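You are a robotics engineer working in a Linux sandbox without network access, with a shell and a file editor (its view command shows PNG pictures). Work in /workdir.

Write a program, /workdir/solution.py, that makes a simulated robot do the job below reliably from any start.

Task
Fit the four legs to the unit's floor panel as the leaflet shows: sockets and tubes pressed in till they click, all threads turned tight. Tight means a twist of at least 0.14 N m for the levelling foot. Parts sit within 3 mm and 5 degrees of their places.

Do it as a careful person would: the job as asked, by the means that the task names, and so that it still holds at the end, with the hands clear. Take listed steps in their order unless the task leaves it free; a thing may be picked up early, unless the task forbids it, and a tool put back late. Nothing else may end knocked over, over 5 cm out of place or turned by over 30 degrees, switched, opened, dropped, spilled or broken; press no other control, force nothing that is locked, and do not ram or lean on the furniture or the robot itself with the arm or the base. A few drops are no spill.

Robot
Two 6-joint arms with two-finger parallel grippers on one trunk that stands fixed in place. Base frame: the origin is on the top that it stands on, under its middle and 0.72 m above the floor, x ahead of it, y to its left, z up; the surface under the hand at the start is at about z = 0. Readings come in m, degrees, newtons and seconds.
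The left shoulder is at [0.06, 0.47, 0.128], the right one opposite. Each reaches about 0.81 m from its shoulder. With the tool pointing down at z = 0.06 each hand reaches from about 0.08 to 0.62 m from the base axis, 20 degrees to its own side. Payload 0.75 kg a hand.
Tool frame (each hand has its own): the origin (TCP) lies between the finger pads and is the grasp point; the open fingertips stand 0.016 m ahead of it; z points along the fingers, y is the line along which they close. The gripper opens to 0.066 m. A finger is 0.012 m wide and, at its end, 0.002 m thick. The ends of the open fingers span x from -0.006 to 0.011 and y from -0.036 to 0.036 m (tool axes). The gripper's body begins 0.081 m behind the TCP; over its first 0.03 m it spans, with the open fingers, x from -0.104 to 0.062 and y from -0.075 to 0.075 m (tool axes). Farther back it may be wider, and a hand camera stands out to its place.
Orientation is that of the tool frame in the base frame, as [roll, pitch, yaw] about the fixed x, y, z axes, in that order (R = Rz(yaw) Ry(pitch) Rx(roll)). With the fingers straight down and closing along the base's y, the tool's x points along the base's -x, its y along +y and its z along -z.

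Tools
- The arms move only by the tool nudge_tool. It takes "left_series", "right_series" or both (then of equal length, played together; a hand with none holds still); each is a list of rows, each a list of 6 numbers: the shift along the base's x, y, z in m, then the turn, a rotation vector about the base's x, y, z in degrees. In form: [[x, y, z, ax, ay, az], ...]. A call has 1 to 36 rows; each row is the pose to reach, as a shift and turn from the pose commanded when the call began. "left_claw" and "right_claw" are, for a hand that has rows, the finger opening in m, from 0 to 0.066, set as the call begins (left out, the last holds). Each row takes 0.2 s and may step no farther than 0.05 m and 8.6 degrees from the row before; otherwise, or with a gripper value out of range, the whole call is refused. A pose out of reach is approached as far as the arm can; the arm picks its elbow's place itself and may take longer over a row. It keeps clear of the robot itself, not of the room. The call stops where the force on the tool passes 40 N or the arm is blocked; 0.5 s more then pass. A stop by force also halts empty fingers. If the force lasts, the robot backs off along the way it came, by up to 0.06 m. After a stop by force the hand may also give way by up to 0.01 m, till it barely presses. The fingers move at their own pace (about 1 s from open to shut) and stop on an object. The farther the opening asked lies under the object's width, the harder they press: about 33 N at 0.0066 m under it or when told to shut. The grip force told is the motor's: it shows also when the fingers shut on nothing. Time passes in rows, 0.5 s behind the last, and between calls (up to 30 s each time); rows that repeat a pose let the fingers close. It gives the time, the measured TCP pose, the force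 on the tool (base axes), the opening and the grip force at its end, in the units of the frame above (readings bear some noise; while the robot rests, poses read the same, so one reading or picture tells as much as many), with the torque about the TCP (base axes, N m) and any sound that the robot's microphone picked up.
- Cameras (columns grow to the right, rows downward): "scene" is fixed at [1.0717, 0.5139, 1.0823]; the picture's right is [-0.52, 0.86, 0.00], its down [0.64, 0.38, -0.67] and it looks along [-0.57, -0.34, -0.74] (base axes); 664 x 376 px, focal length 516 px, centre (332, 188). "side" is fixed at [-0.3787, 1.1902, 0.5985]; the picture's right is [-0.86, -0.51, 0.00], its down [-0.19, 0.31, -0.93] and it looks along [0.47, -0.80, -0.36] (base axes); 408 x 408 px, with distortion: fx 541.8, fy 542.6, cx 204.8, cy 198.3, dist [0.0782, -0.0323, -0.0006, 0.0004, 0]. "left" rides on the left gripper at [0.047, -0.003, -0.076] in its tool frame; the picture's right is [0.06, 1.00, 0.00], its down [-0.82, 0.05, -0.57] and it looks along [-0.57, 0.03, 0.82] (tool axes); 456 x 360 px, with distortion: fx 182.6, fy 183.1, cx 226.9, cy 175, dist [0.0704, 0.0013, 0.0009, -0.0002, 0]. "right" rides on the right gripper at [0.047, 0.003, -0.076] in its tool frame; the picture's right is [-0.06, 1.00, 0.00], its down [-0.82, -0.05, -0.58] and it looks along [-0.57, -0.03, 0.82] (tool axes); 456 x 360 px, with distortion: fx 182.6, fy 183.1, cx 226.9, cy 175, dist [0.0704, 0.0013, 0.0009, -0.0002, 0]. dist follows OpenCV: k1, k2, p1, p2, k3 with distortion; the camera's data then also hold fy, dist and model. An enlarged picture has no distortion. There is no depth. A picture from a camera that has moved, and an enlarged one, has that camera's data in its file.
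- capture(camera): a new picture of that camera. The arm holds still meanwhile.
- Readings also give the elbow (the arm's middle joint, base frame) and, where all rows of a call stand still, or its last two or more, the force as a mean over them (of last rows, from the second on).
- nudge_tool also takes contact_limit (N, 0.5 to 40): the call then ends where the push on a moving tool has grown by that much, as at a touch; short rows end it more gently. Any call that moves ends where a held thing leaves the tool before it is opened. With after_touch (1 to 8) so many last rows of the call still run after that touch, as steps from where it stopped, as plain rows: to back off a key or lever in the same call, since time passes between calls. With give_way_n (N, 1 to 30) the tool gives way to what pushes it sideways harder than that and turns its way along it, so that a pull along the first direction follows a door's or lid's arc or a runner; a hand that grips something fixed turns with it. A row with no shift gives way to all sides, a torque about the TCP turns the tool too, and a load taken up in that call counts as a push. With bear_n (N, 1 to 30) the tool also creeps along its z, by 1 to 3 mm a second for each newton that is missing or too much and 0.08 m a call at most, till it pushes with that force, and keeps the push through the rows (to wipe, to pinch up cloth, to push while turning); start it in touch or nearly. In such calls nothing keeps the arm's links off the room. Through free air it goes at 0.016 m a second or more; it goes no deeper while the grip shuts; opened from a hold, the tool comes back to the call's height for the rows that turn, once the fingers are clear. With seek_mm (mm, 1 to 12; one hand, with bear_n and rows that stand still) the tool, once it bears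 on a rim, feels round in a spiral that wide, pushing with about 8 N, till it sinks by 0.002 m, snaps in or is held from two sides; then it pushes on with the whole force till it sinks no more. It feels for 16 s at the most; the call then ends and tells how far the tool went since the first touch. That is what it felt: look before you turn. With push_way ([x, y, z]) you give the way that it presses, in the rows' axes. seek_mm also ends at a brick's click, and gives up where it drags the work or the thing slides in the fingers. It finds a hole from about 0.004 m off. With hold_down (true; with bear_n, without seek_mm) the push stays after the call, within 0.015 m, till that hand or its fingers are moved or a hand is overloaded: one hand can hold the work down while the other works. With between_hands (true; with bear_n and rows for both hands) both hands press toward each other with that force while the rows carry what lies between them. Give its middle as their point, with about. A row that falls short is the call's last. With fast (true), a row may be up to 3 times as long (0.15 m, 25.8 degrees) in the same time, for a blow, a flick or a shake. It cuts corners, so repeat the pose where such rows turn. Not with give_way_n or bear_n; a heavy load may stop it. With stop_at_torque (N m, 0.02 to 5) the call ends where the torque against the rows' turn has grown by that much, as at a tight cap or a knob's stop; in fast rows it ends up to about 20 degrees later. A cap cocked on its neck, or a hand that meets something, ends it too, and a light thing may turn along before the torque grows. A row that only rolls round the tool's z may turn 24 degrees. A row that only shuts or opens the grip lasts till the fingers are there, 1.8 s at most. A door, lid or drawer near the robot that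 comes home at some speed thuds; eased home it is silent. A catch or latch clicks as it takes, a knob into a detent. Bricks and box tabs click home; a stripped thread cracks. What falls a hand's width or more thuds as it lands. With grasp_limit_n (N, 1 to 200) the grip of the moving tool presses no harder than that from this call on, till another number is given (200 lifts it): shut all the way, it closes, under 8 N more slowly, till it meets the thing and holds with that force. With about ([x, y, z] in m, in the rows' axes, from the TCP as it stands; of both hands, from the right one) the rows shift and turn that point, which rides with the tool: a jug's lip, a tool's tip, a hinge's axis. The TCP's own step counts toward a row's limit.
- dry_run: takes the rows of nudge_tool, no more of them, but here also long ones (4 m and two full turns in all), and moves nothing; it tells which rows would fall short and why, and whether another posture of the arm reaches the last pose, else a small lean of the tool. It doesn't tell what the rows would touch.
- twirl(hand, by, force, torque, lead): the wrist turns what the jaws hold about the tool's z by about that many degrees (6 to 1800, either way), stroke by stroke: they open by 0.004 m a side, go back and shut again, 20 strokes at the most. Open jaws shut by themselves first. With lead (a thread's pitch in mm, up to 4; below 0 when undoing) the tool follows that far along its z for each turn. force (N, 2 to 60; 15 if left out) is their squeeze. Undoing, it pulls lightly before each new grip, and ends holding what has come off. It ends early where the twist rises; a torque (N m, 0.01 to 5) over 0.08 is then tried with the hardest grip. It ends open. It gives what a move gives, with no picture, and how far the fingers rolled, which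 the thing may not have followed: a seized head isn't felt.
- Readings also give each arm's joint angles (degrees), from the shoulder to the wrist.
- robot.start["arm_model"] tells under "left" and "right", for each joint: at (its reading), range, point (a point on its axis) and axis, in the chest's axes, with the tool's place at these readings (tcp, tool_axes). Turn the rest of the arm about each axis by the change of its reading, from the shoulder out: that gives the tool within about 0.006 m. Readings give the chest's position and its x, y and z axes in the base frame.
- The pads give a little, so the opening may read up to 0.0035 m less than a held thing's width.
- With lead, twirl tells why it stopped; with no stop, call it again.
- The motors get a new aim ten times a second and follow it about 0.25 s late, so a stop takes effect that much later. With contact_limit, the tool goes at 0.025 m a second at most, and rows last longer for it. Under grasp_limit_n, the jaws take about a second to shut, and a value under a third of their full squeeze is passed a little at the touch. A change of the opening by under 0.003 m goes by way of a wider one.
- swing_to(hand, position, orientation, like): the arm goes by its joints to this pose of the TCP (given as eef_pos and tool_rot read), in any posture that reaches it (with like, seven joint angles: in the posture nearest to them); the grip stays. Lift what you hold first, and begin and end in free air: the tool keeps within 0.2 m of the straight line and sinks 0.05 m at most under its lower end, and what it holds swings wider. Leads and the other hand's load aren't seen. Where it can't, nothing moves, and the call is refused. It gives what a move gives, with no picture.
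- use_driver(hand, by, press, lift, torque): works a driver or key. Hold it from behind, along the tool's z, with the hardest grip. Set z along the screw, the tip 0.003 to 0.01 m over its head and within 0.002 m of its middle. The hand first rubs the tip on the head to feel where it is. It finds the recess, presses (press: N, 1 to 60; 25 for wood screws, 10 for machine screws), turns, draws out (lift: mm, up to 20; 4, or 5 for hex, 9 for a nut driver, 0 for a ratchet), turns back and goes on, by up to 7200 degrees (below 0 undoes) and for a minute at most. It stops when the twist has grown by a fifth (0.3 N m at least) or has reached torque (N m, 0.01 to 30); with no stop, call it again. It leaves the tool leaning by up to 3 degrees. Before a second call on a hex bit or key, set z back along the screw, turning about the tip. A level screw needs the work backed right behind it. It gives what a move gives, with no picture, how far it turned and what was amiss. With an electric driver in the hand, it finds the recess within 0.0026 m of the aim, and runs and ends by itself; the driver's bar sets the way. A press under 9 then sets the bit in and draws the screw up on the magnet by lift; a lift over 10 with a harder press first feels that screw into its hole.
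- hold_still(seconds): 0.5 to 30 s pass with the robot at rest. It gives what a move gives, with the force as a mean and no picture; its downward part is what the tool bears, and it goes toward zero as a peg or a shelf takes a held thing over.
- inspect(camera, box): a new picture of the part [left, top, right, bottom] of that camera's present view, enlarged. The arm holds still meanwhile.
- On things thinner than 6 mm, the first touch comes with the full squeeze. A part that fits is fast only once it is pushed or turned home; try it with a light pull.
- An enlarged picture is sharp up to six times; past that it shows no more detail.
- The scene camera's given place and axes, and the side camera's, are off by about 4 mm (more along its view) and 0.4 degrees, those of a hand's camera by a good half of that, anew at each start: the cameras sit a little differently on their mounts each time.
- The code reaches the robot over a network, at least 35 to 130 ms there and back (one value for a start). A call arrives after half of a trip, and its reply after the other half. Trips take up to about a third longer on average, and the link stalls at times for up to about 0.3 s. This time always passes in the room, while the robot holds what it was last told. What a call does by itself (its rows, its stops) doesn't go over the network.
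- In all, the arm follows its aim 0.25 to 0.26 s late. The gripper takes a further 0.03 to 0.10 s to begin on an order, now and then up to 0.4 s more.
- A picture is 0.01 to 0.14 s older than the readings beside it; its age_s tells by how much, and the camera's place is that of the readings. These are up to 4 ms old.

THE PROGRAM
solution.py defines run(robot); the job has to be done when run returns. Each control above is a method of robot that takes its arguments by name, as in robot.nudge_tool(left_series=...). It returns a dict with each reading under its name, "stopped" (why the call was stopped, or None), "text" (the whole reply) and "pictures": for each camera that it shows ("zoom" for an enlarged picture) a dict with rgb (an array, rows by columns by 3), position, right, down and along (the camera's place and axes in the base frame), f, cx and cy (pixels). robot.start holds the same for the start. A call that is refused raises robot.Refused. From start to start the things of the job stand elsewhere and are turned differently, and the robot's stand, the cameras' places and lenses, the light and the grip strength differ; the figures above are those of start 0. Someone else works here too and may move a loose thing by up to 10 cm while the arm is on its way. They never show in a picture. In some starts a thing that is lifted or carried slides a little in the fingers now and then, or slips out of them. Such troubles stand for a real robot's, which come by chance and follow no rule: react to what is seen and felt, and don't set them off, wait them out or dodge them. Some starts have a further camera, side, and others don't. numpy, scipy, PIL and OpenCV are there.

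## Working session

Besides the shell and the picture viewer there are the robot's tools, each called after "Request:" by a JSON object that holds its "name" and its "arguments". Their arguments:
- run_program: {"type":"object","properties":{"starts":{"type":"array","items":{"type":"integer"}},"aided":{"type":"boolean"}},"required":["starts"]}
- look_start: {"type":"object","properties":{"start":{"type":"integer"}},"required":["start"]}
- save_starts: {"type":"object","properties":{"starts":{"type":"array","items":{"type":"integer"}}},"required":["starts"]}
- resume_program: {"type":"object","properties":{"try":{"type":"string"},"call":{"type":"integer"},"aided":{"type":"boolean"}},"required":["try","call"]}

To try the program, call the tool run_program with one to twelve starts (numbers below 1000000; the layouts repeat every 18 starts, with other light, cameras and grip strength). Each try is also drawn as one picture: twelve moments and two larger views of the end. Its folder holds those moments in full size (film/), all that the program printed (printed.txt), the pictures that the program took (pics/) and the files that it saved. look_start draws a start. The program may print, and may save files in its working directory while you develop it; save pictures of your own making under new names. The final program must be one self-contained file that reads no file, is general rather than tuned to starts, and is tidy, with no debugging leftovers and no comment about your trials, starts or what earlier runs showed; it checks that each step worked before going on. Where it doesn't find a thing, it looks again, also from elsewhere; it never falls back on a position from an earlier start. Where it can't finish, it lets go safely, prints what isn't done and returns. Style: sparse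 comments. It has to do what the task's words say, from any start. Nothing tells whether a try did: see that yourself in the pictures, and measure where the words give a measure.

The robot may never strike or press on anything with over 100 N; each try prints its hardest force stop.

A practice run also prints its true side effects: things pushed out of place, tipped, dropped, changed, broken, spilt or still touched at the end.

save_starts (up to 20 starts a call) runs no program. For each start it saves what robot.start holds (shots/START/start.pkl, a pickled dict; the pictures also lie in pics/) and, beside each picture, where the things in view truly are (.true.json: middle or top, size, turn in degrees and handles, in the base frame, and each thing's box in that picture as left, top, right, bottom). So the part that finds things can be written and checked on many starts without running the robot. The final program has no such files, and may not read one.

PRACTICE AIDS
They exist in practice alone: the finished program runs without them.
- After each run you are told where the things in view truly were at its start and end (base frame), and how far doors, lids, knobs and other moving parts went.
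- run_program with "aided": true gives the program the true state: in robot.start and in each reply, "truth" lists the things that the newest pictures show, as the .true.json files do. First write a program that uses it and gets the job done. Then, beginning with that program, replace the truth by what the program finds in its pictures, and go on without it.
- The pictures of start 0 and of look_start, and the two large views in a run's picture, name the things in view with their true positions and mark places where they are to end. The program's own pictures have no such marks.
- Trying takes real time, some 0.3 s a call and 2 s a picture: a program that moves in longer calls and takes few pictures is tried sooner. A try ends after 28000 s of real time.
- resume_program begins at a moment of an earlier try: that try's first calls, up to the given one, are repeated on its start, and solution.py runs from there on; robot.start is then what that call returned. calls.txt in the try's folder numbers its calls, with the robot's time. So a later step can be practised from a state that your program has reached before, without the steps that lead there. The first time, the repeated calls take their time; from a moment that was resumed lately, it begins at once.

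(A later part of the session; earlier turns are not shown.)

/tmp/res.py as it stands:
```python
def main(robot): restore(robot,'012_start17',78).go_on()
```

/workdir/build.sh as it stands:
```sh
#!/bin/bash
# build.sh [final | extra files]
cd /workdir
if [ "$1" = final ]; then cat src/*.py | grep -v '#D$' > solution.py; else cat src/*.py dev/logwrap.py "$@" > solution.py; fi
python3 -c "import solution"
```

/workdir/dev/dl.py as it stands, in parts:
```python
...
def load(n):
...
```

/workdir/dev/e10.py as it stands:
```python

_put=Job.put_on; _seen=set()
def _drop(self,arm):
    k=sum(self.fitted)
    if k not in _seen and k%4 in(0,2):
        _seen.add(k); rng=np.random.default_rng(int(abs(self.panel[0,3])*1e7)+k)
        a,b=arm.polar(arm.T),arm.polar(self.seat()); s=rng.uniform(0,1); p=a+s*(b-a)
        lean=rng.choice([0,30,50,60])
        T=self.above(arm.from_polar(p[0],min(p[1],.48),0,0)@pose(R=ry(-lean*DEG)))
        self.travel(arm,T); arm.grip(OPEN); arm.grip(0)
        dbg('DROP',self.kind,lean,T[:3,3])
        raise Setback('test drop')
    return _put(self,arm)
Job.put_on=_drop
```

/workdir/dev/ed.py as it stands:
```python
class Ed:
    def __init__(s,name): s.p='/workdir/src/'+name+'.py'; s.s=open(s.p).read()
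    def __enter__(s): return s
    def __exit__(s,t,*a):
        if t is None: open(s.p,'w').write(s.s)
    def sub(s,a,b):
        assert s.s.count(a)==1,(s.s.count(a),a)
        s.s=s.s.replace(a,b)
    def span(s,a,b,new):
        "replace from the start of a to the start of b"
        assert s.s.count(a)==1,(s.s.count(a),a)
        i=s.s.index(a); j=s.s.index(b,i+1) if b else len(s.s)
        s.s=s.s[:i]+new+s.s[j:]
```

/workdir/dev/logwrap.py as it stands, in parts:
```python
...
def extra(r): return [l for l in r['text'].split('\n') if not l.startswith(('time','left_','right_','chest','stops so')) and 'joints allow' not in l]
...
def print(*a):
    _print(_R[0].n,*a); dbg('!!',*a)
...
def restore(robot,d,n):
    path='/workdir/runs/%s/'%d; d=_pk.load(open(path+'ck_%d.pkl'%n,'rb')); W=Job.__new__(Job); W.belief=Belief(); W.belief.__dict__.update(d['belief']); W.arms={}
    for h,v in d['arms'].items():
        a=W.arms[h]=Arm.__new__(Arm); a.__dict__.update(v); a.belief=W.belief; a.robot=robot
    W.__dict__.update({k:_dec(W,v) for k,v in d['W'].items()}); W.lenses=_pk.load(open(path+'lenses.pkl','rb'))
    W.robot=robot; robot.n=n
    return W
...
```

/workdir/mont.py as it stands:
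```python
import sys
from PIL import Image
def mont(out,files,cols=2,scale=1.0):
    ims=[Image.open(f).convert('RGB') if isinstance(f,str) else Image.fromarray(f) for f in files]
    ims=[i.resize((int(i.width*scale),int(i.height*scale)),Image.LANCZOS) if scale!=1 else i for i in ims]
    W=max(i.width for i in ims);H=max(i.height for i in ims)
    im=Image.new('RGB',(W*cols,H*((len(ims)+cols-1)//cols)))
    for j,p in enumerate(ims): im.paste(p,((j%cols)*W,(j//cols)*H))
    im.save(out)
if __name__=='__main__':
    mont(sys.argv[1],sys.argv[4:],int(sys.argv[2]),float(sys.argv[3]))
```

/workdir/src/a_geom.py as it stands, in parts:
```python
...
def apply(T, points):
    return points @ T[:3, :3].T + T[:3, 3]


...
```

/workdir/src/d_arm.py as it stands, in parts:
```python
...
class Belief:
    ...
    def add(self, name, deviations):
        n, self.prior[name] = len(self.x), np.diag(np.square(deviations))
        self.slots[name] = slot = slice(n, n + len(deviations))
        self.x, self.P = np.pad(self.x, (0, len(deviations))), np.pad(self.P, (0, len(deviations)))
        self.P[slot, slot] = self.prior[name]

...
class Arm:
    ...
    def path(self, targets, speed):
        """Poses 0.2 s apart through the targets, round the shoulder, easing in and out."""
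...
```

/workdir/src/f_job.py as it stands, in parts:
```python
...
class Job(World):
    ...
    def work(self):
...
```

```bash
cd /workdir && grep -v 'panel?' runs/018_start8/dbg.txt | cut -c1-210 | grep -v '^  *[~^]' | head -75; grep -v 'panel?' runs/018_start4/dbg.txt | cut -c1-170 | head -50; cd dev; python3 - <<'EOF'
from dl import *
L=load('/workdir/runs/018_start4')
for i in range(79,83):
    nm,k,r=L[i]; print(i,nm,np.array(k['left_series'])[-1], [l for l in r['text'].split('\n') if not l.startswith(('right','chest'))] if i==82 else '')
EOF
```

```text
61 survey [('s', 0.376, -0.228), ('t', 0.512, -0.248), ('s', 0.452, 0.292), ('f', 0.34, 0.26), ('f', 0.252, -0.144), ('f', 0.156, -0.172), ('f', 0.288, 0.348), ('s', 0.248, -0.28), ('t', 0.188, -0.352), ('t', 0
61 CK socket [0.13 0.35] left 1 left t=100 wall=129
63    option cost 0.48 of 0.48 32 polar [-77.89   0.32   0.04  15.81   0.     0.  ]
67    table fit socket [-5.33 -1.84 -1.45] tilt 0 0.00
68    option cost 1.24 of 1.24 32 polar [-77.89   0.32   0.04 -14.19   0.     0.  ]
70    moved [0.13 0.35 0.  ] [0.08 0.33 0.  ]
72    option cost 0.75 of 0.59 32 polar [-77.89   0.32   0.04  -5.3    0.     0.  ]
76    table fit socket [0.67 0.56 0.03] tilt 0 1.00
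77    settle [-0.19 -2.09  0.68]
79    gripped 0.0413 [-0.1   0.42  0.51] 31.0
82 DROP socket 0 [0.09 0.3  0.16]
82 !! Setback: test drop
142 survey [('s', 0.452, 0.296), ('f', 0.252, -0.144), ('t', 0.5, 0.436), ('f', 0.34, 0.26), ('f', 0.156, -0.176), ('f', 0.288, 0.348), ('t', 0.512, -0.248), ('t', 0.236, 0.272), ('s', 0.248, -0.28), ('s', 0.37
142 CK socket [0.11 0.33] left 1 left t=238 wall=385
145    option cost 1.03 of 0.92 32 polar [-77.9    0.32   0.04  -7.72   0.     0.  ]
149    table fit socket [-1.07 -0.73  0.15] tilt 0 0.98
151    gripped 0.0419 [ 0.35 -0.14 -0.53] 30.7
152    option cost 0.11 of 0.11 32 polar [-78.02   0.32   0.04 -15.07   0.26   0.16]
154    held fit [ 1.6   0.14 35.12] [-0.51  0.14  0.64 -0.04  0.01 -0.02] 1.00 0.0419
156    near [ 0.1   0.76  0.22  0.09 -0.01 -0.04]
157    lower 5 [ 0.21  0.27  5.31 -0.14 -0.05 -0.01] [1.7, 0.2, 9.5] 0.0419 []
158    lower 14 [-0.05  0.4   1.57 -0.34 -0.07 -0.03] [2.2, -3.0, 15.1] 0.0419 []
159    lower 20 [ 0.14 -0.04 -0.79 -0.01  0.05  0.08] [0.4, 5.1, 20.2] 0.0419 ['heard: snap']
160    lower 14 [ 0.07 -0.03 -0.89 -0.1   0.05  0.08] [0.6, -1.3, 25.7] 0.0419 []
164    on leg True [ 0.06  0.01 -0.33  0.02 -0.02  0.1 ] 294 0.98
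164 CK socket [ 0.25 -0.28] right 2 right t=306 wall=463
166    option cost 0.02 of 0.02 32 polar [ 82.33   0.47   0.04 -23.3    0.     0.  ]
170    table fit socket [ 1.88  2.13 -0.08] tilt 1 1.00
172    gripped 0.0419 [0.66 0.73 0.56] 30.0
173    option cost 0.98 of 0.98 32 polar [ 82.22   0.48   0.04 -27.33  -0.36  -0.51]
175    held fit [ 2.04 -0.27 36.36] [-0.92 -0.27  0.8   0.2  -0.58 -0.1 ] 0.99 0.0419
177    near [ 0.53 -0.34  0.17 -0.09  0.01  0.16]
178    lower 5 [ 0.28 -0.66  5.68 -0.06 -0.12 -0.19] [1.0, 1.3, 9.8] 0.0419 []
179    lower 14 [ 0.47  0.06 -0.06  0.21  0.09 -0.11] [0.3, 0.8, 18.7] 0.0419 ['heard: snap']
180    lower 14 [ 0.53  0.06 -0.2   0.02 -0.02 -0.15] [-0.6, -5.6, 15.7] 0.0419 []
184    on leg True [ 0.38  0.32 -0.38  0.2   0.01 -0.11] 233 1.00
184 CK socket [0.45 0.3 ] left 0 left t=345 wall=523
186    option cost 0.75 of 0.75 32 polar [-42.41   0.47   0.04 -42.7    0.     0.  ]
190    table fit socket [ 0.08 -0.78  0.44] tilt 0 1.00
191    settle [-1.97  1.94 -0.46]
193    gripped 0.0409 [-0.7   0.26  0.86] 31.5
196 DROP socket 30 [0.45 0.27 0.16]
196 !! Setback: test drop
256 survey [('s', 0.376, -0.228), ('f', 0.252, -0.144), ('f', 0.156, -0.176), ('f', 0.34, 0.26), ('t', 0.512, -0.248), ('s', 0.476, 0.16), ('t', 0.5, 0.436), ('t', 0.188, -0.352), ('f', 0.288, 0.348), ('t', 0.2
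256 CK socket [0.48 0.16] left 0 left t=470 wall=792
258    option cost 1.32 of 1.32 32 polar [-42.48   0.47   0.04 -25.42   0.     0.  ]
262    table fit socket [-3.06 -1.09  7.28] tilt 113 0.91
263    option cost 1.28 of 1.28 0.0 polar [ -36.57    0.53    0.03 -150.34   -5.44    9.56]
265    settle [ 1.69 -0.51  2.3 ]
266    settle [ 1.08 -0.39  2.81]
268    gripped 0.0469 [1.   0.19 2.34] 30.5
268 !! CRASH Traceback (most recent call last):
  File "solution.py", line 1617, in run
    try: main(robot)
  File "solution.py", line 1547, in run
    Job(robot).work()
  File "solution.py", line 1537, in work
    step()
  File "solution.py", line 1481, in advance
    return self.set_down(self.active)
  File "solution.py", line 1279, in set_down
    for spot in spots for yaw in (range(0, 360, 15) if upright else range(-75, 76, 15))]
  File "solution.py", line 1159, in free_spots
    room = np.minimum((np.abs(TABLE[..., None] - flat(posts)) - posts[:, 2]).min(-1), off_leaflet(self.leaflet, solid(TABLE)))
ValueError: operands could not be broadcast together with shapes (180,360) (360,180) 

268 END wall=848
61 survey [('t', 0.156, -0.084), ('t', 0.364, -0.04), ('f', 0.248, 0.02), ('s', 0.1, 0.004), ('f', 0.344, -0.124), ('s', 0.46, 0.0), ('t', 0.428, 0.612), ('t', 0.28, 0.45
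61 CK socket [0.21 0.5 ] left 1 left t=98 wall=127
75    option cost 1.69 of 0.34 32 polar [-65.58   0.15   0.04 -23.62   4.01   9.16]
79    table fit socket [ 0.57 -0.86 -0.36] tilt 0 1.00
81    gripped 0.0419 [1.16 1.09 0.78] 32.4
82 !! Setback: the left arm was stopped: out of reach
95    option cost 0.13 of 0.13 0.0 polar [-66.32   0.15   0.04 -35.18   5.82   7.9 ]
97    held fit [-3.32  0.13 36.48] [-0.44  0.13  1.01 -0.3   0.16 -0.19] 0.99 0.0419
99    near [-0.32 -0.87  0.91 -0.    0.07  0.16]
100    lower 5 [ 0.25  0.15  6.39 -0.07  0.13  0.25] [-0.9, -0.4, 9.6] 0.0419 []
101    lower 14 [-0.08  0.14  2.07 -0.09 -0.26  0.05] [2.1, 0.6, 16.7] 0.0419 []
102    lower 20 [ 0.1   0.03 -0.93 -0.19 -0.    0.03] [-1.6, -0.3, 23.1] 0.0419 ['heard: snap']
103    lower 14 [ 0.1   0.04 -0.98 -0.19 -0.    0.03] [-1.8, 3.1, 25.7] 0.0419 []
107    on leg True [ 0.01  0.07 -0.19  0.12 -0.18 -0.05] 278 0.99
107 CK socket [0.31 0.58] left 0 left t=161 wall=203
108    option cost 0.03 of 0.03 32 polar [-29.1    0.39   0.04  27.38   0.     0.  ]
112    table fit socket [-2.24 -1.14 -0.5 ] tilt 0 1.00
114    gripped 0.0419 [0.81 0.34 0.05] 33.2
115    option cost 0.23 of 0.23 32 polar [-29.19   0.39   0.04 -13.93  -0.16  -0.53]
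117    held fit [ 2.73  0.26 35.6 ] [-0.32  0.26  0.56 -0.18 -0.15  0.09] 1.00 0.0419
119    settle [-1.77 -0.81  0.39]
120    near [-0.3   0.12 -0.7   0.07 -0.03 -0.08]
121    lower 5 [ 0.21  0.28  5.33 -0.04 -0.09  0.06] [0.8, 0.2, 10.2] 0.0419 []
122    lower 14 [ 0.21  0.18 -0.61  0.07 -0.07 -0.02] [1.6, -1.5, 14.4] 0.0419 ['heard: snap']
123    lower 14 [ 0.2   0.18 -0.69  0.07 -0.06 -0.02] [1.3, -1.8, 20.4] 0.0419 []
127    on leg True [ 0.3   0.02 -0.42  0.12  0.1   0.02] 232 1.00
127 CK socket [0.1 0. ] left 2 left t=193 wall=247
128    option cost 2.02 of 2.02 32 polar [-83.77   0.29   0.04 -11.93   2.07   9.78]
132    table fit socket [-1.83 -0.18 -0.22] tilt 0 0.99
134    gripped 0.0407 [-0.32 -1.02  1.65] 33.1
137 DROP socket 60 [0.1  0.12 0.16]
137 !! Setback: test drop
197 survey [('f', 0.248, 0.02), ('s', 0.46, 0.0), ('f', 0.344, -0.124), ('t', 0.364, -0.04), ('t', 0.16, -0.088), ('t', 0.28, 0.456), ('f', 0.364, 0.436), ('t', 0.428, 0.
197 CK socket [ 0.12 -0.02] left 3 left t=311 wall=503
199    option cost 0.27 of 0.27 32 polar [-48.32   0.46   0.04  15.11   0.     0.  ]
203    table fit socket [-0.91 -0.47 -0.6 ] tilt 179 1.00
204    option cost -2.95 of -2.95 0.0 polar [-82.65   0.49   0.03  -0.61  -0.59 -55.  ]
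206    settle [-1.02  3.36 -5.55]
208    gripped 0.0506 [-0.19  1.89 -1.92] 32.6
208 !! CRASH Traceback (most recent call last):
  File "solution.py", line 1617, in run
    try: main(robot)
         ~~~~^^^^^^^
  File "solution.py", line 1547, in run
    Job(robot).work()
    ~~~~~~~~~~~~~~~^^
  File "solution.py", line 1537, in work
    step()
    ~~~~^^
  File "solution.py", line 1481, in advanceTraceback (most recent call last):
  File "<stdin>", line 4, in <module>
KeyError: 'left_series'
```

```bash
cd /workdir && python3 - <<'EOF'
import sys,re; sys.path.insert(0,'dev')
from ed import Ed
with Ed('b_parts') as e:
    e.sub('x, y, z = apply(inv(leaflet), points).T','x, y, z = np.moveaxis(apply(inv(leaflet), points), -1, 0)')
EOF
cat > res.sh <<'EOF'
#!/bin/bash
# res.sh run N [extra.py]
echo "def main(robot):
    W=restore(robot,'$1',$2)
    if '_seen' in globals(): _seen.add(sum(W.fitted))
    W.work()" > /tmp/res.py; /workdir/build.sh $3 /tmp/res.py
EOF
./res.sh 018_start4 197 dev/e10.py
```

```text
(no output)
```

Request:
{"name": "resume_program", "arguments": {"try": "018_start4", "call": 197, "aided": true}}

```text
start 4: the program ran to its end; ended at 2783 s after 1201 calls; force stops 2, the hardest at 58 N; side effects: none; picture: runs/019_start4/film.png
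truly, at the start (base frame, m): unit floor panel middle [0.244, 0.227, 0.009], turned -11.0 degrees; leg socket middle [0.209, 0.497, 0.02], turned -168.0 degrees; leg tube middle [0.28, 0.454, 0.045], turned -95.0 degrees; levelling foot middle [0.363, 0.434, 0.018], turned 177.0 degrees; leg socket middle [0.101, 0.002, 0.02], turned 21.0 degrees; leg tube middle [0.156, -0.088, 0.045], turned -156.0 degrees; levelling foot middle [0.245, 0.017, 0.018], turned -109.0 degrees; leg socket middle [0.31, 0.58, 0.02], turned 131.0 degrees; leg tube middle [0.429, 0.608, 0.045], turned 72.0 degrees; levelling foot middle [0.136, 0.599, 0.018], turned -55.0 degrees; leg socket middle [0.457, -0.003, 0.02], turned -87.0 degrees; leg tube middle [0.363, -0.045, 0.045], turned -7.0 degrees; levelling foot middle [0.342, -0.128, 0.018], turned -76.0 degrees; spoon rest middle [0.327, -0.238, 0.025], turned 0.0 degrees; spoon rest middle [0.235, -0.238, 0.025], turned 0.0 degrees; spoon rest middle [0.419, -0.238, 0.025], turned 0.0 degrees
truly, at the end (base frame, m): unit floor panel middle [0.243, 0.228, 0.009], turned -11.0 degrees; leg socket middle [0.121, 0.333, 0.028], turned 79.0 degrees; leg tube middle [0.09, 0.176, 0.069], turned 90.0 degrees; levelling foot middle [0.09, 0.176, 0.113], turned 110.0 degrees; leg socket middle [0.091, 0.176, 0.028], turned -101.0 degrees; leg tube middle [0.396, 0.28, 0.069], turned -136.0 degrees; levelling foot middle [0.396, 0.28, 0.112], turned -9.0 degrees; leg socket middle [0.396, 0.28, 0.028], turned 79.0 degrees; leg tube middle [0.366, 0.123, 0.069], turned -175.0 degrees; levelling foot middle [0.121, 0.333, 0.112], turned 150.0 degrees; leg socket middle [0.366, 0.123, 0.028], turned -101.0 degrees; leg tube middle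 [0.121, 0.333, 0.069], turned -26.0 degrees; levelling foot middle [0.366, 0.123, 0.112], turned -55.0 degrees; cross divider middle [0.318, -0.354, 0.027], turned 0.0 degrees; oak drawer insert middle [0.295, -0.61, 0.028], turned -90.0 degrees; cross divider middle [0.315, -0.31, 0.027], turned 0.0 degrees
290 Setback: test drop
406 Setback: the right hand did not get hold of the tube
422 Setback: the right hand did not get hold of the tube
437 Setback: the right hand did not get hold of the tube
453 Setback: the right hand did not get hold of the tube
479 Setback: what looked like a tube is none
508 Setback: the right hand did not get hold of the foot
578 Setback: test drop
588 Setback: a tube is not on its leg
598 Setback: a tube is not on its leg
608 Setback: a tube is not on its leg
679 Setback: the left arm was stopped: stopped in row 4 (left hand): the force on the tool passed its limit at 58 N (the readings are from after the stop); the commanded pose is now the measured one
751 Setback: the right arm was stopped: stopped in row 4 (right hand): the force on the tool passed its limit at 56 N (the readings are from after the stop); the commanded pose is now the measured one
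859 Setback: the left arm was stopped: out of reach
1026 Setback: test drop
1235 Setback: the left hand did not get hold of the foot
1249 Setback: the left hand did not get hold of the foot
1263 Setback: the left hand did not get hold of the foot
1277 Setback: the left hand did not get hold of the foot
1293 Setback: the left hand did not get hold of the foot
1308 Setback: the left hand did not get hold of the foot
```

```bash
cd /workdir && grep -v -e 'panel?' -e settle -e stroke -e ' press ' -e ' lower ' -e ' near ' runs/019_start4/dbg.txt | grep -v 'on leg True.* \(0\.[789]\|1\.00\)[0-9]*$' | cut -c1-150 | head -150
```

```text
197 CK socket [ 0.12 -0.02] left 3 left t=311 wall=0
199    option cost 0.27 of 0.27 32 polar [-48.32   0.46   0.04  15.11   0.     0.  ]
203    table fit socket [-0.95 -0.53 -0.54] tilt 180 1.00
204    option cost -2.93 of -2.93 0.0 polar [-82.66   0.49   0.03  -0.6   -0.58 -55.  ]
208    gripped 0.0506 [-0.96  2.42 -2.  ] 32.9
209    option cost 0.01 of 0.01 0 polar [-49.61   0.35   0.05  14.59  -6.85  25.67]
211    held fit [-13.57   0.06  -0.42] [-1.93  0.06  1.43 -0.04  0.45 -0.07] 1.00 0.0506
218 CK socket [0.28 0.21] left 3 left t=358 wall=63
219    option cost 0.01 of 0.01 32 polar [-48.32   0.46   0.04   2.69   0.     0.  ]
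223    table fit socket [ 1.76 -0.99  4.02] tilt 101 0.99
224    option cost -5.49 of -5.49 0.0 polar [-50.45   0.33   0.04  15.3   14.51 -53.05]
228    gripped 0.0407 [-0.92  1.33 -1.64] 33.0
229    option cost 0.00 of 0.00 0 polar [-48.12   0.35   0.05   0.08   0.38  46.37]
231    held fit [-25.52   0.04  27.3 ] [-2.82  0.04  0.61 -0.74  0.01  0.24] 1.00 0.0407
237 CK socket [0.29 0.22] left 2 left t=392 wall=118
238    option cost 0.02 of 0.02 32 polar [-83.79   0.29   0.04  10.05   0.     0.  ]
242    table fit socket [ 1.48 -2.4  -0.2 ] tilt 0 0.99
244    gripped 0.0407 [ 0.06 -0.43 -0.97] 32.8
245    option cost 0.08 of 0.08 32 polar [-83.37   0.3    0.04  57.38  -0.06  -0.21]
247    held fit [ 2.87  0.11 34.24] [ 0.36  0.11  0.22  0.11 -0.16  0.19] 1.00 0.0407
258 CK socket [0.46 0.  ] left 3 left t=428 wall=183
259    option cost 1.58 of 1.58 32 polar [-48.34   0.46   0.04 -11.93  -1.76  -8.32]
263    table fit socket [-0.64  0.09 -0.02] tilt 0 1.00
268    gripped 0.0414 [-0.08  1.03  0.81] 33.6
269    option cost 0.01 of 0.01 32 polar [-48.39   0.46   0.04 -15.38  -2.22  -8.6 ]
271    held fit [ 6.23 -0.01 35.95] [-0.52 -0.01  0.47  0.34  0.25  1.89] 1.00 0.0414
280 CK tube [0.28 0.46] left 2 left t=469 wall=242
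281    option cost 0.00 of 0.00 0 polar [-3.64  0.22  0.05 -0.    0.    0.  ]
285    table fit tube [ 0.07  0.5  -0.05] tilt 0 0.93
287    gripped 0.0336 [ 0.99 -0.69 -0.31] 33.1
290 DROP tube 30 [0.28 0.36 0.16]
290 !! Setback: test drop
350 survey [('t', 0.16, -0.088), ('f', 0.248, 0.02), ('f', 0.344, -0.124), ('t', 0.364, -0.04), ('f', 0.364, 0.436), ('f', 0.136, 0.6), ('t', 0.308, -
350 CK tube [ 0.36 -0.04] left 1 left t=589 wall=493
352    option cost 0.34 of 0.34 0 polar [-59.19   0.59   0.05  -0.    -0.    -2.75]
356    table fit tube [ 1.32 -2.04  0.29] tilt 0 0.92
358    gripped 0.0331 [-0.1   0.64 -0.73] 32.6
360    option cost 0.24 of 0.23 32 polar [-65.88   0.15   0.07 -15.34  -1.    -3.74]
362    held fit [ 2.66 -0.05 46.97] [-2.   -0.05  0.82  0.03 -0.33 -0.29] 0.87 0.0331
373 CK tube [ 0.16 -0.09] left 0 left t=664 wall=596
374    option cost 0.00 of 0.00 0 polar [-79.83   0.57   0.05   0.     0.     0.  ]
378    table fit tube [-2.04  1.37  0.74] tilt 0 0.96
380    gripped 0.0331 [-0.1  -0.56  3.93] 33.7
381    option cost 0.05 of 0.05 32 polar [-29.41   0.39   0.07 -31.07   0.16   0.08]
383    held fit [ 2.58 -0.01 51.49] [ 0.02 -0.01  0.56 -0.1  -0.02  0.49] 0.96 0.0331
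395 CK tube [ 0.31 -0.32] right 2 left t=705 wall=659
397    option cost 2.85 of 2.85 0 polar [ 30.48   0.29   0.05 -30.     0.     0.  ]
401    table fit tube [ -2.94   1.61 -11.54] tilt 97 0.69
402    option cost -2.32 of -2.32 0.0 polar [ 29.58   0.29   0.04 150.69  26.93  47.96]
406    gripped 0.0455 [ 1.18 -2.78  1.58] 32.7
406 !! Setback: the right hand did not get hold of the tube
411 CK tube [ 0.35 -0.33] right 2 left t=746 wall=708
412    option cost 2.50 of 2.50 0 polar [ 26.24   0.32   0.05 -30.     0.     0.  ]
417    table fit tube [ -6.43   1.16 -15.1 ] tilt 89 0.61
418    option cost -0.95 of -0.95 0.0 polar [ 26.19   0.32   0.03 -24.67  18.36  39.98]
422    gripped 0.0465 [ 1.72 -1.96  1.38] 33.2
422 !! Setback: the right hand did not get hold of the tube
427 CK tube [ 0.3  -0.33] right 2 left t=785 wall=754
428    option cost 3.01 of 3.01 0 polar [ 30.19   0.28   0.05 -45.     0.     0.  ]
432    table fit tube [ -1.61   0.71 -25.23] tilt 92 0.56
433    option cost -0.33 of -0.33 0.0 polar [ 29.27   0.29   0.02 150.05  27.46  47.65]
437    gripped 0.049 [ 0.85 -1.57  1.44] 32.8
437 !! Setback: the right hand did not get hold of the tube
442 CK tube [ 0.35 -0.33] right 2 left t=824 wall=802
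443    option cost 2.60 of 2.60 0 polar [ 26.24   0.32   0.05 -30.     0.     0.  ]
448    table fit tube [-2.19 -0.52  7.6 ] tilt 97 0.62
450    option cost -0.23 of -0.50 0.0 polar [ 25.57   0.33   0.05 -25.32  18.82  39.77]
453    gripped 0.0145 [ 0.92 -0.64  8.01] 33.0
453 !! Setback: the right hand did not get hold of the tube
458 CK tube [ 0.31 -0.33] right 2 left t=861 wall=845
459    option cost 2.95 of 2.95 0 polar [ 29.78   0.29   0.05 -45.     0.     0.  ]
463    table fit foot [ -4.17  -1.05 -19.59] tilt 78 0.44
464    option cost 3.17 of 3.17 0 polar [ 31.57   0.29   0.05 135.     0.     0.  ]
469    table fit tube [-12.87  -1.36 -29.18] tilt 107 0.43
470    option cost 3.30 of 3.30 0 polar [ 32.25   0.29   0.05 -15.     0.     0.  ]
474    table fit tube [-17.19  -2.3  -13.63] tilt 93 0.55
475    option cost 4.12 of 4.12 0 polar [ 32.25   0.29   0.05 -60.     0.     0.  ]
479    table fit tube [  8.42  11.53 -38.79] tilt 101 0.48
479 !! Setback: what looked like a tube is none
484 CK tube [ 0.34 -0.32] right 2 left t=929 wall=939
485    option cost 2.25 of 2.25 0 polar [27.83  0.32  0.05 75.    0.    0.  ]
489    table fit tube [-17.91   1.35 -24.61] tilt 89 0.36
490    option cost 2.45 of 2.45 0 polar [28.74  0.33  0.05 30.    0.    0.  ]
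494    table fit tube [  7.32   0.32 -42.36] tilt 93 0.39
495    option cost 2.63 of 2.63 0 polar [  28.74    0.33    0.05 -105.      0.      0.  ]
499    table fit foot [-11.51   4.28   3.22] tilt 67 0.53
500    option cost -1.79 of -1.79 0.0 polar [ 26.89   0.31   0.06  63.69  49.3  -24.38]
508    gripped 0.0 [-3.43  1.7  -2.03] 23.5
508 !! Setback: the right hand did not get hold of the foot
567 survey [('f', 0.248, 0.02), ('f', 0.344, -0.124), ('t', 0.428, 0.612), ('f', 0.364, 0.436), ('f', 0.136, 0.6), ('t', 0.364, 0.588)] leaflet [0.52 
567 CK tube [0.43 0.61] left 2 left t=1091 wall=1251
569    option cost 0.00 of 0.00 0 polar [21.09  0.39  0.05  0.    0.    0.  ]
573    table fit tube [ 0.42 -0.42  0.02] tilt 0 0.92
575    gripped 0.0334 [-0.36  0.77 -0.32] 32.9
578 DROP tube 30 [0.11 0.18 0.19]
578 !! Setback: test drop
586    option cost 0.05 of 0.05 0 polar [-83.8    0.29   0.07 -30.     0.     0.  ]
588    on leg True [ -0.8   -4.09 -20.61   2.16  -1.     0.01] 57 0.36
588 !! Setback: a tube is not on its leg
596    option cost 0.07 of 0.07 0 polar [-83.76   0.29   0.07  30.     0.     0.  ]
598    on leg True [  2.59  -3.17 -16.77   2.42  -0.03  -0.07] 47 0.28
598 !! Setback: a tube is not on its leg
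606    option cost 0.21 of 0.21 0 polar [-83.81   0.29   0.07  75.     0.     0.  ]
608    on leg True [ 3.39  0.01 -8.28  1.56  0.43  0.05] 44 0.25
608 !! Setback: a tube is not on its leg
668 survey [('f', 0.248, 0.02), ('f', 0.344, -0.124), ('f', 0.364, 0.436), ('f', 0.136, 0.6), ('t', 0.372, -0.332), ('t', 0.144, 0.276)] leaflet [0.52
668 CK tube [0.14 0.28] left 3 left t=1282 wall=1557
670    option cost 0.12 of 0.12 0 polar [-66.56   0.21   0.07 -15.     0.     0.  ]
674    table fit tube [  1.55  -2.11 -27.82] tilt 94 0.90
677    option cost -0.14 of -2.35 0.0 polar [-67.18   0.21   0.04  28.65  15.82 -28.96]
679 !! Setback: the left arm was stopped: stopped in row 4 (left hand): the force on the tool passed its limit at 58 N (the readings are from after th
686 CK tube [0.15 0.27] left 3 left t=1342 wall=1616
687    option cost 0.15 of 0.15 0 polar [-66.41   0.21   0.06 -15.     0.     0.  ]
691    table fit tube [  1.87  -1.87 -27.75] tilt 94 0.87
694    option cost 0.56 of -1.50 0.0 polar [-66.72   0.21   0.04  31.05   0.     0.  ]
697    gripped 0.0331 [ 0.06 -0.18  0.26] 32.7
698    option cost 0.02 of 0.02 0 polar [ 46.26   0.34   0.02 -14.9    1.28   1.49]
700    held fit [-47.81  -0.06   1.81] [-0.05 -0.06 -0.17 -0.25  0.4  -0.05] 0.97 0.0331
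705 CK tube [0.3  0.72] left 3 left t=1376 wall=1659
706    option cost 0.01 of 0.01 0 polar [ 46.18   0.34   0.05 -15.     0.     0.  ]
710    table fit tube [ -0.21  -0.61 -28.  ] tilt 94 0.96
711    option cost -5.03 of -5.03 0.0 polar [ 46.49   0.33   0.02 -15.36 -14.57 -53.03]
715    gripped 0.0329 [-0.62 -1.32 -0.36] 33.2
716    option cost 0.00 of 0.00 0 polar [39.77  0.39  0.05  2.   -1.6  38.9 ]
718    held fit [-32.66  -0.34  44.15] [-2.24 -0.34 -0.53  0.07 -0.01  0.76] 0.86 0.0329
723 CK tube [0.36 0.72] left 3 left t=1409 wall=1705
724    option cost 0.04 of 0.04 0 polar [39.72  0.38  0.05 30.    0.    0.  ]
728    table fit tube [0.04 0.9  0.21] tilt 0 0.94
730    gripped 0.0334 [0.52 0.78 1.22] 32.8
731    option cost 0.01 of 0.01 32 polar [-48.22   0.46   0.07   1.04  -0.24  -0.18]
733    held fit [ 2.53 -0.03 48.79] [-0.57 -0.03  0.58  0.37 -0.32  0.1 ] 0.83 0.0334
742 CK tube [ 0.37 -0.33] right 2 left t=1447 wall=1765
744    option cost 2.56 of 2.56 0 polar [ 23.85   0.34   0.05 -15.     0.     0.  ]
748    table fit foot [ 12.27   0.47 -33.99] tilt 86 0.64
749    option cost -1.16 of -1.16 0.0 polar [ 20.99   0.35   0.02  68.7   40.99 -15.98]
751 !! Setback: the right arm was stopped: stopped in row 4 (right hand): the force on the tool passed its limit at 56 N (the readings are from after 
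812 survey [('f', 0.248, 0.02), ('f', 0.344, -0.124), ('f', 0.364, 0.436), ('f', 0.136, 0.6), ('t', 0.364, 0.588)] leaflet [0.52 0.25]
812 CK tube [0.36 0.59] left 2 left t=1572 wall=2071
814    option cost 0.00 of 0.00 0 polar [21.21  0.33  0.05  0.    0.    0.  ]
818    table fit tube [  1.28  -0.79 -27.2 ] tilt 93 0.99
819    option cost -5.04 of -5.04 0.0 polar [ 22.07   0.32   0.02 -50.54 -42.46 -34.95]
822    gripped 0.0331 [-0.81 -0.98 -0.69] 33.2
823    option cost 0.00 of 0.00 0 polar [27.48  0.35  0.05  4.41 -2.79 38.32]
825    held fit [-48.03  -4.22  54.69] [-18.23  -4.22  10.71   1.88   9.01   4.1 ] 0.97 0.0262
830 CK tube [0.36 0.63] left 2 left t=1644 wall=2173
831    option cost 0.00 of 0.00 0 polar [27.45  0.34  0.05  0.    0.    0.  ]
835    table fit tube [ 2.02 -0.56 -0.06] tilt 0 0.90
837    gripped 0.0336 [ 1.22 -0.15 -0.65] 32.9
838    option cost 0.01 of 0.01 32 polar [-84.01   0.3    0.07 -19.07   0.01  -0.15]
840    held fit [ 2.21  0.01 46.03] [-0.95  0.01 -0.31 -0.15 -0.45 -0.23] 0.81 0.0331
```

```bash
cd /workdir; ls; cat build.sh; cat res.sh; wc -l src/*; ls runs | tail -20
```

```text
build.sh
dev
mont.py
pics
res.sh
runs
shots
solution.py
src
start0
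#!/bin/bash
# build.sh [final | extra files]
cd /workdir
if [ "$1" = final ]; then cat src/*.py | grep -v '#D$' > solution.py; else cat src/*.py dev/logwrap.py "$@" > solution.py; fi
python3 -c "import solution"
#!/bin/bash
# res.sh run N [extra.py]
echo "def main(robot):
    W=restore(robot,'$1',$2)
    if '_seen' in globals(): _seen.add(sum(W.fitted))
    W.work()" > /tmp/res.py; /workdir/build.sh $3 /tmp/res.py
  103 src/a_geom.py
  103 src/b_parts.py
  313 src/c_vision.py
  269 src/d_arm.py
  150 src/e_world.py
  609 src/f_job.py
 1547 total
015_start10008
015_start1012
015_start2006
015_start3007
015_start4001
015_start5011
015_start6005
015_start7015
015_start8006
015_start9016
016_start1012
017_start10
017_start12
017_start4
017_start5
017_start7
017_start8
018_start4
018_start8
019_start4
```

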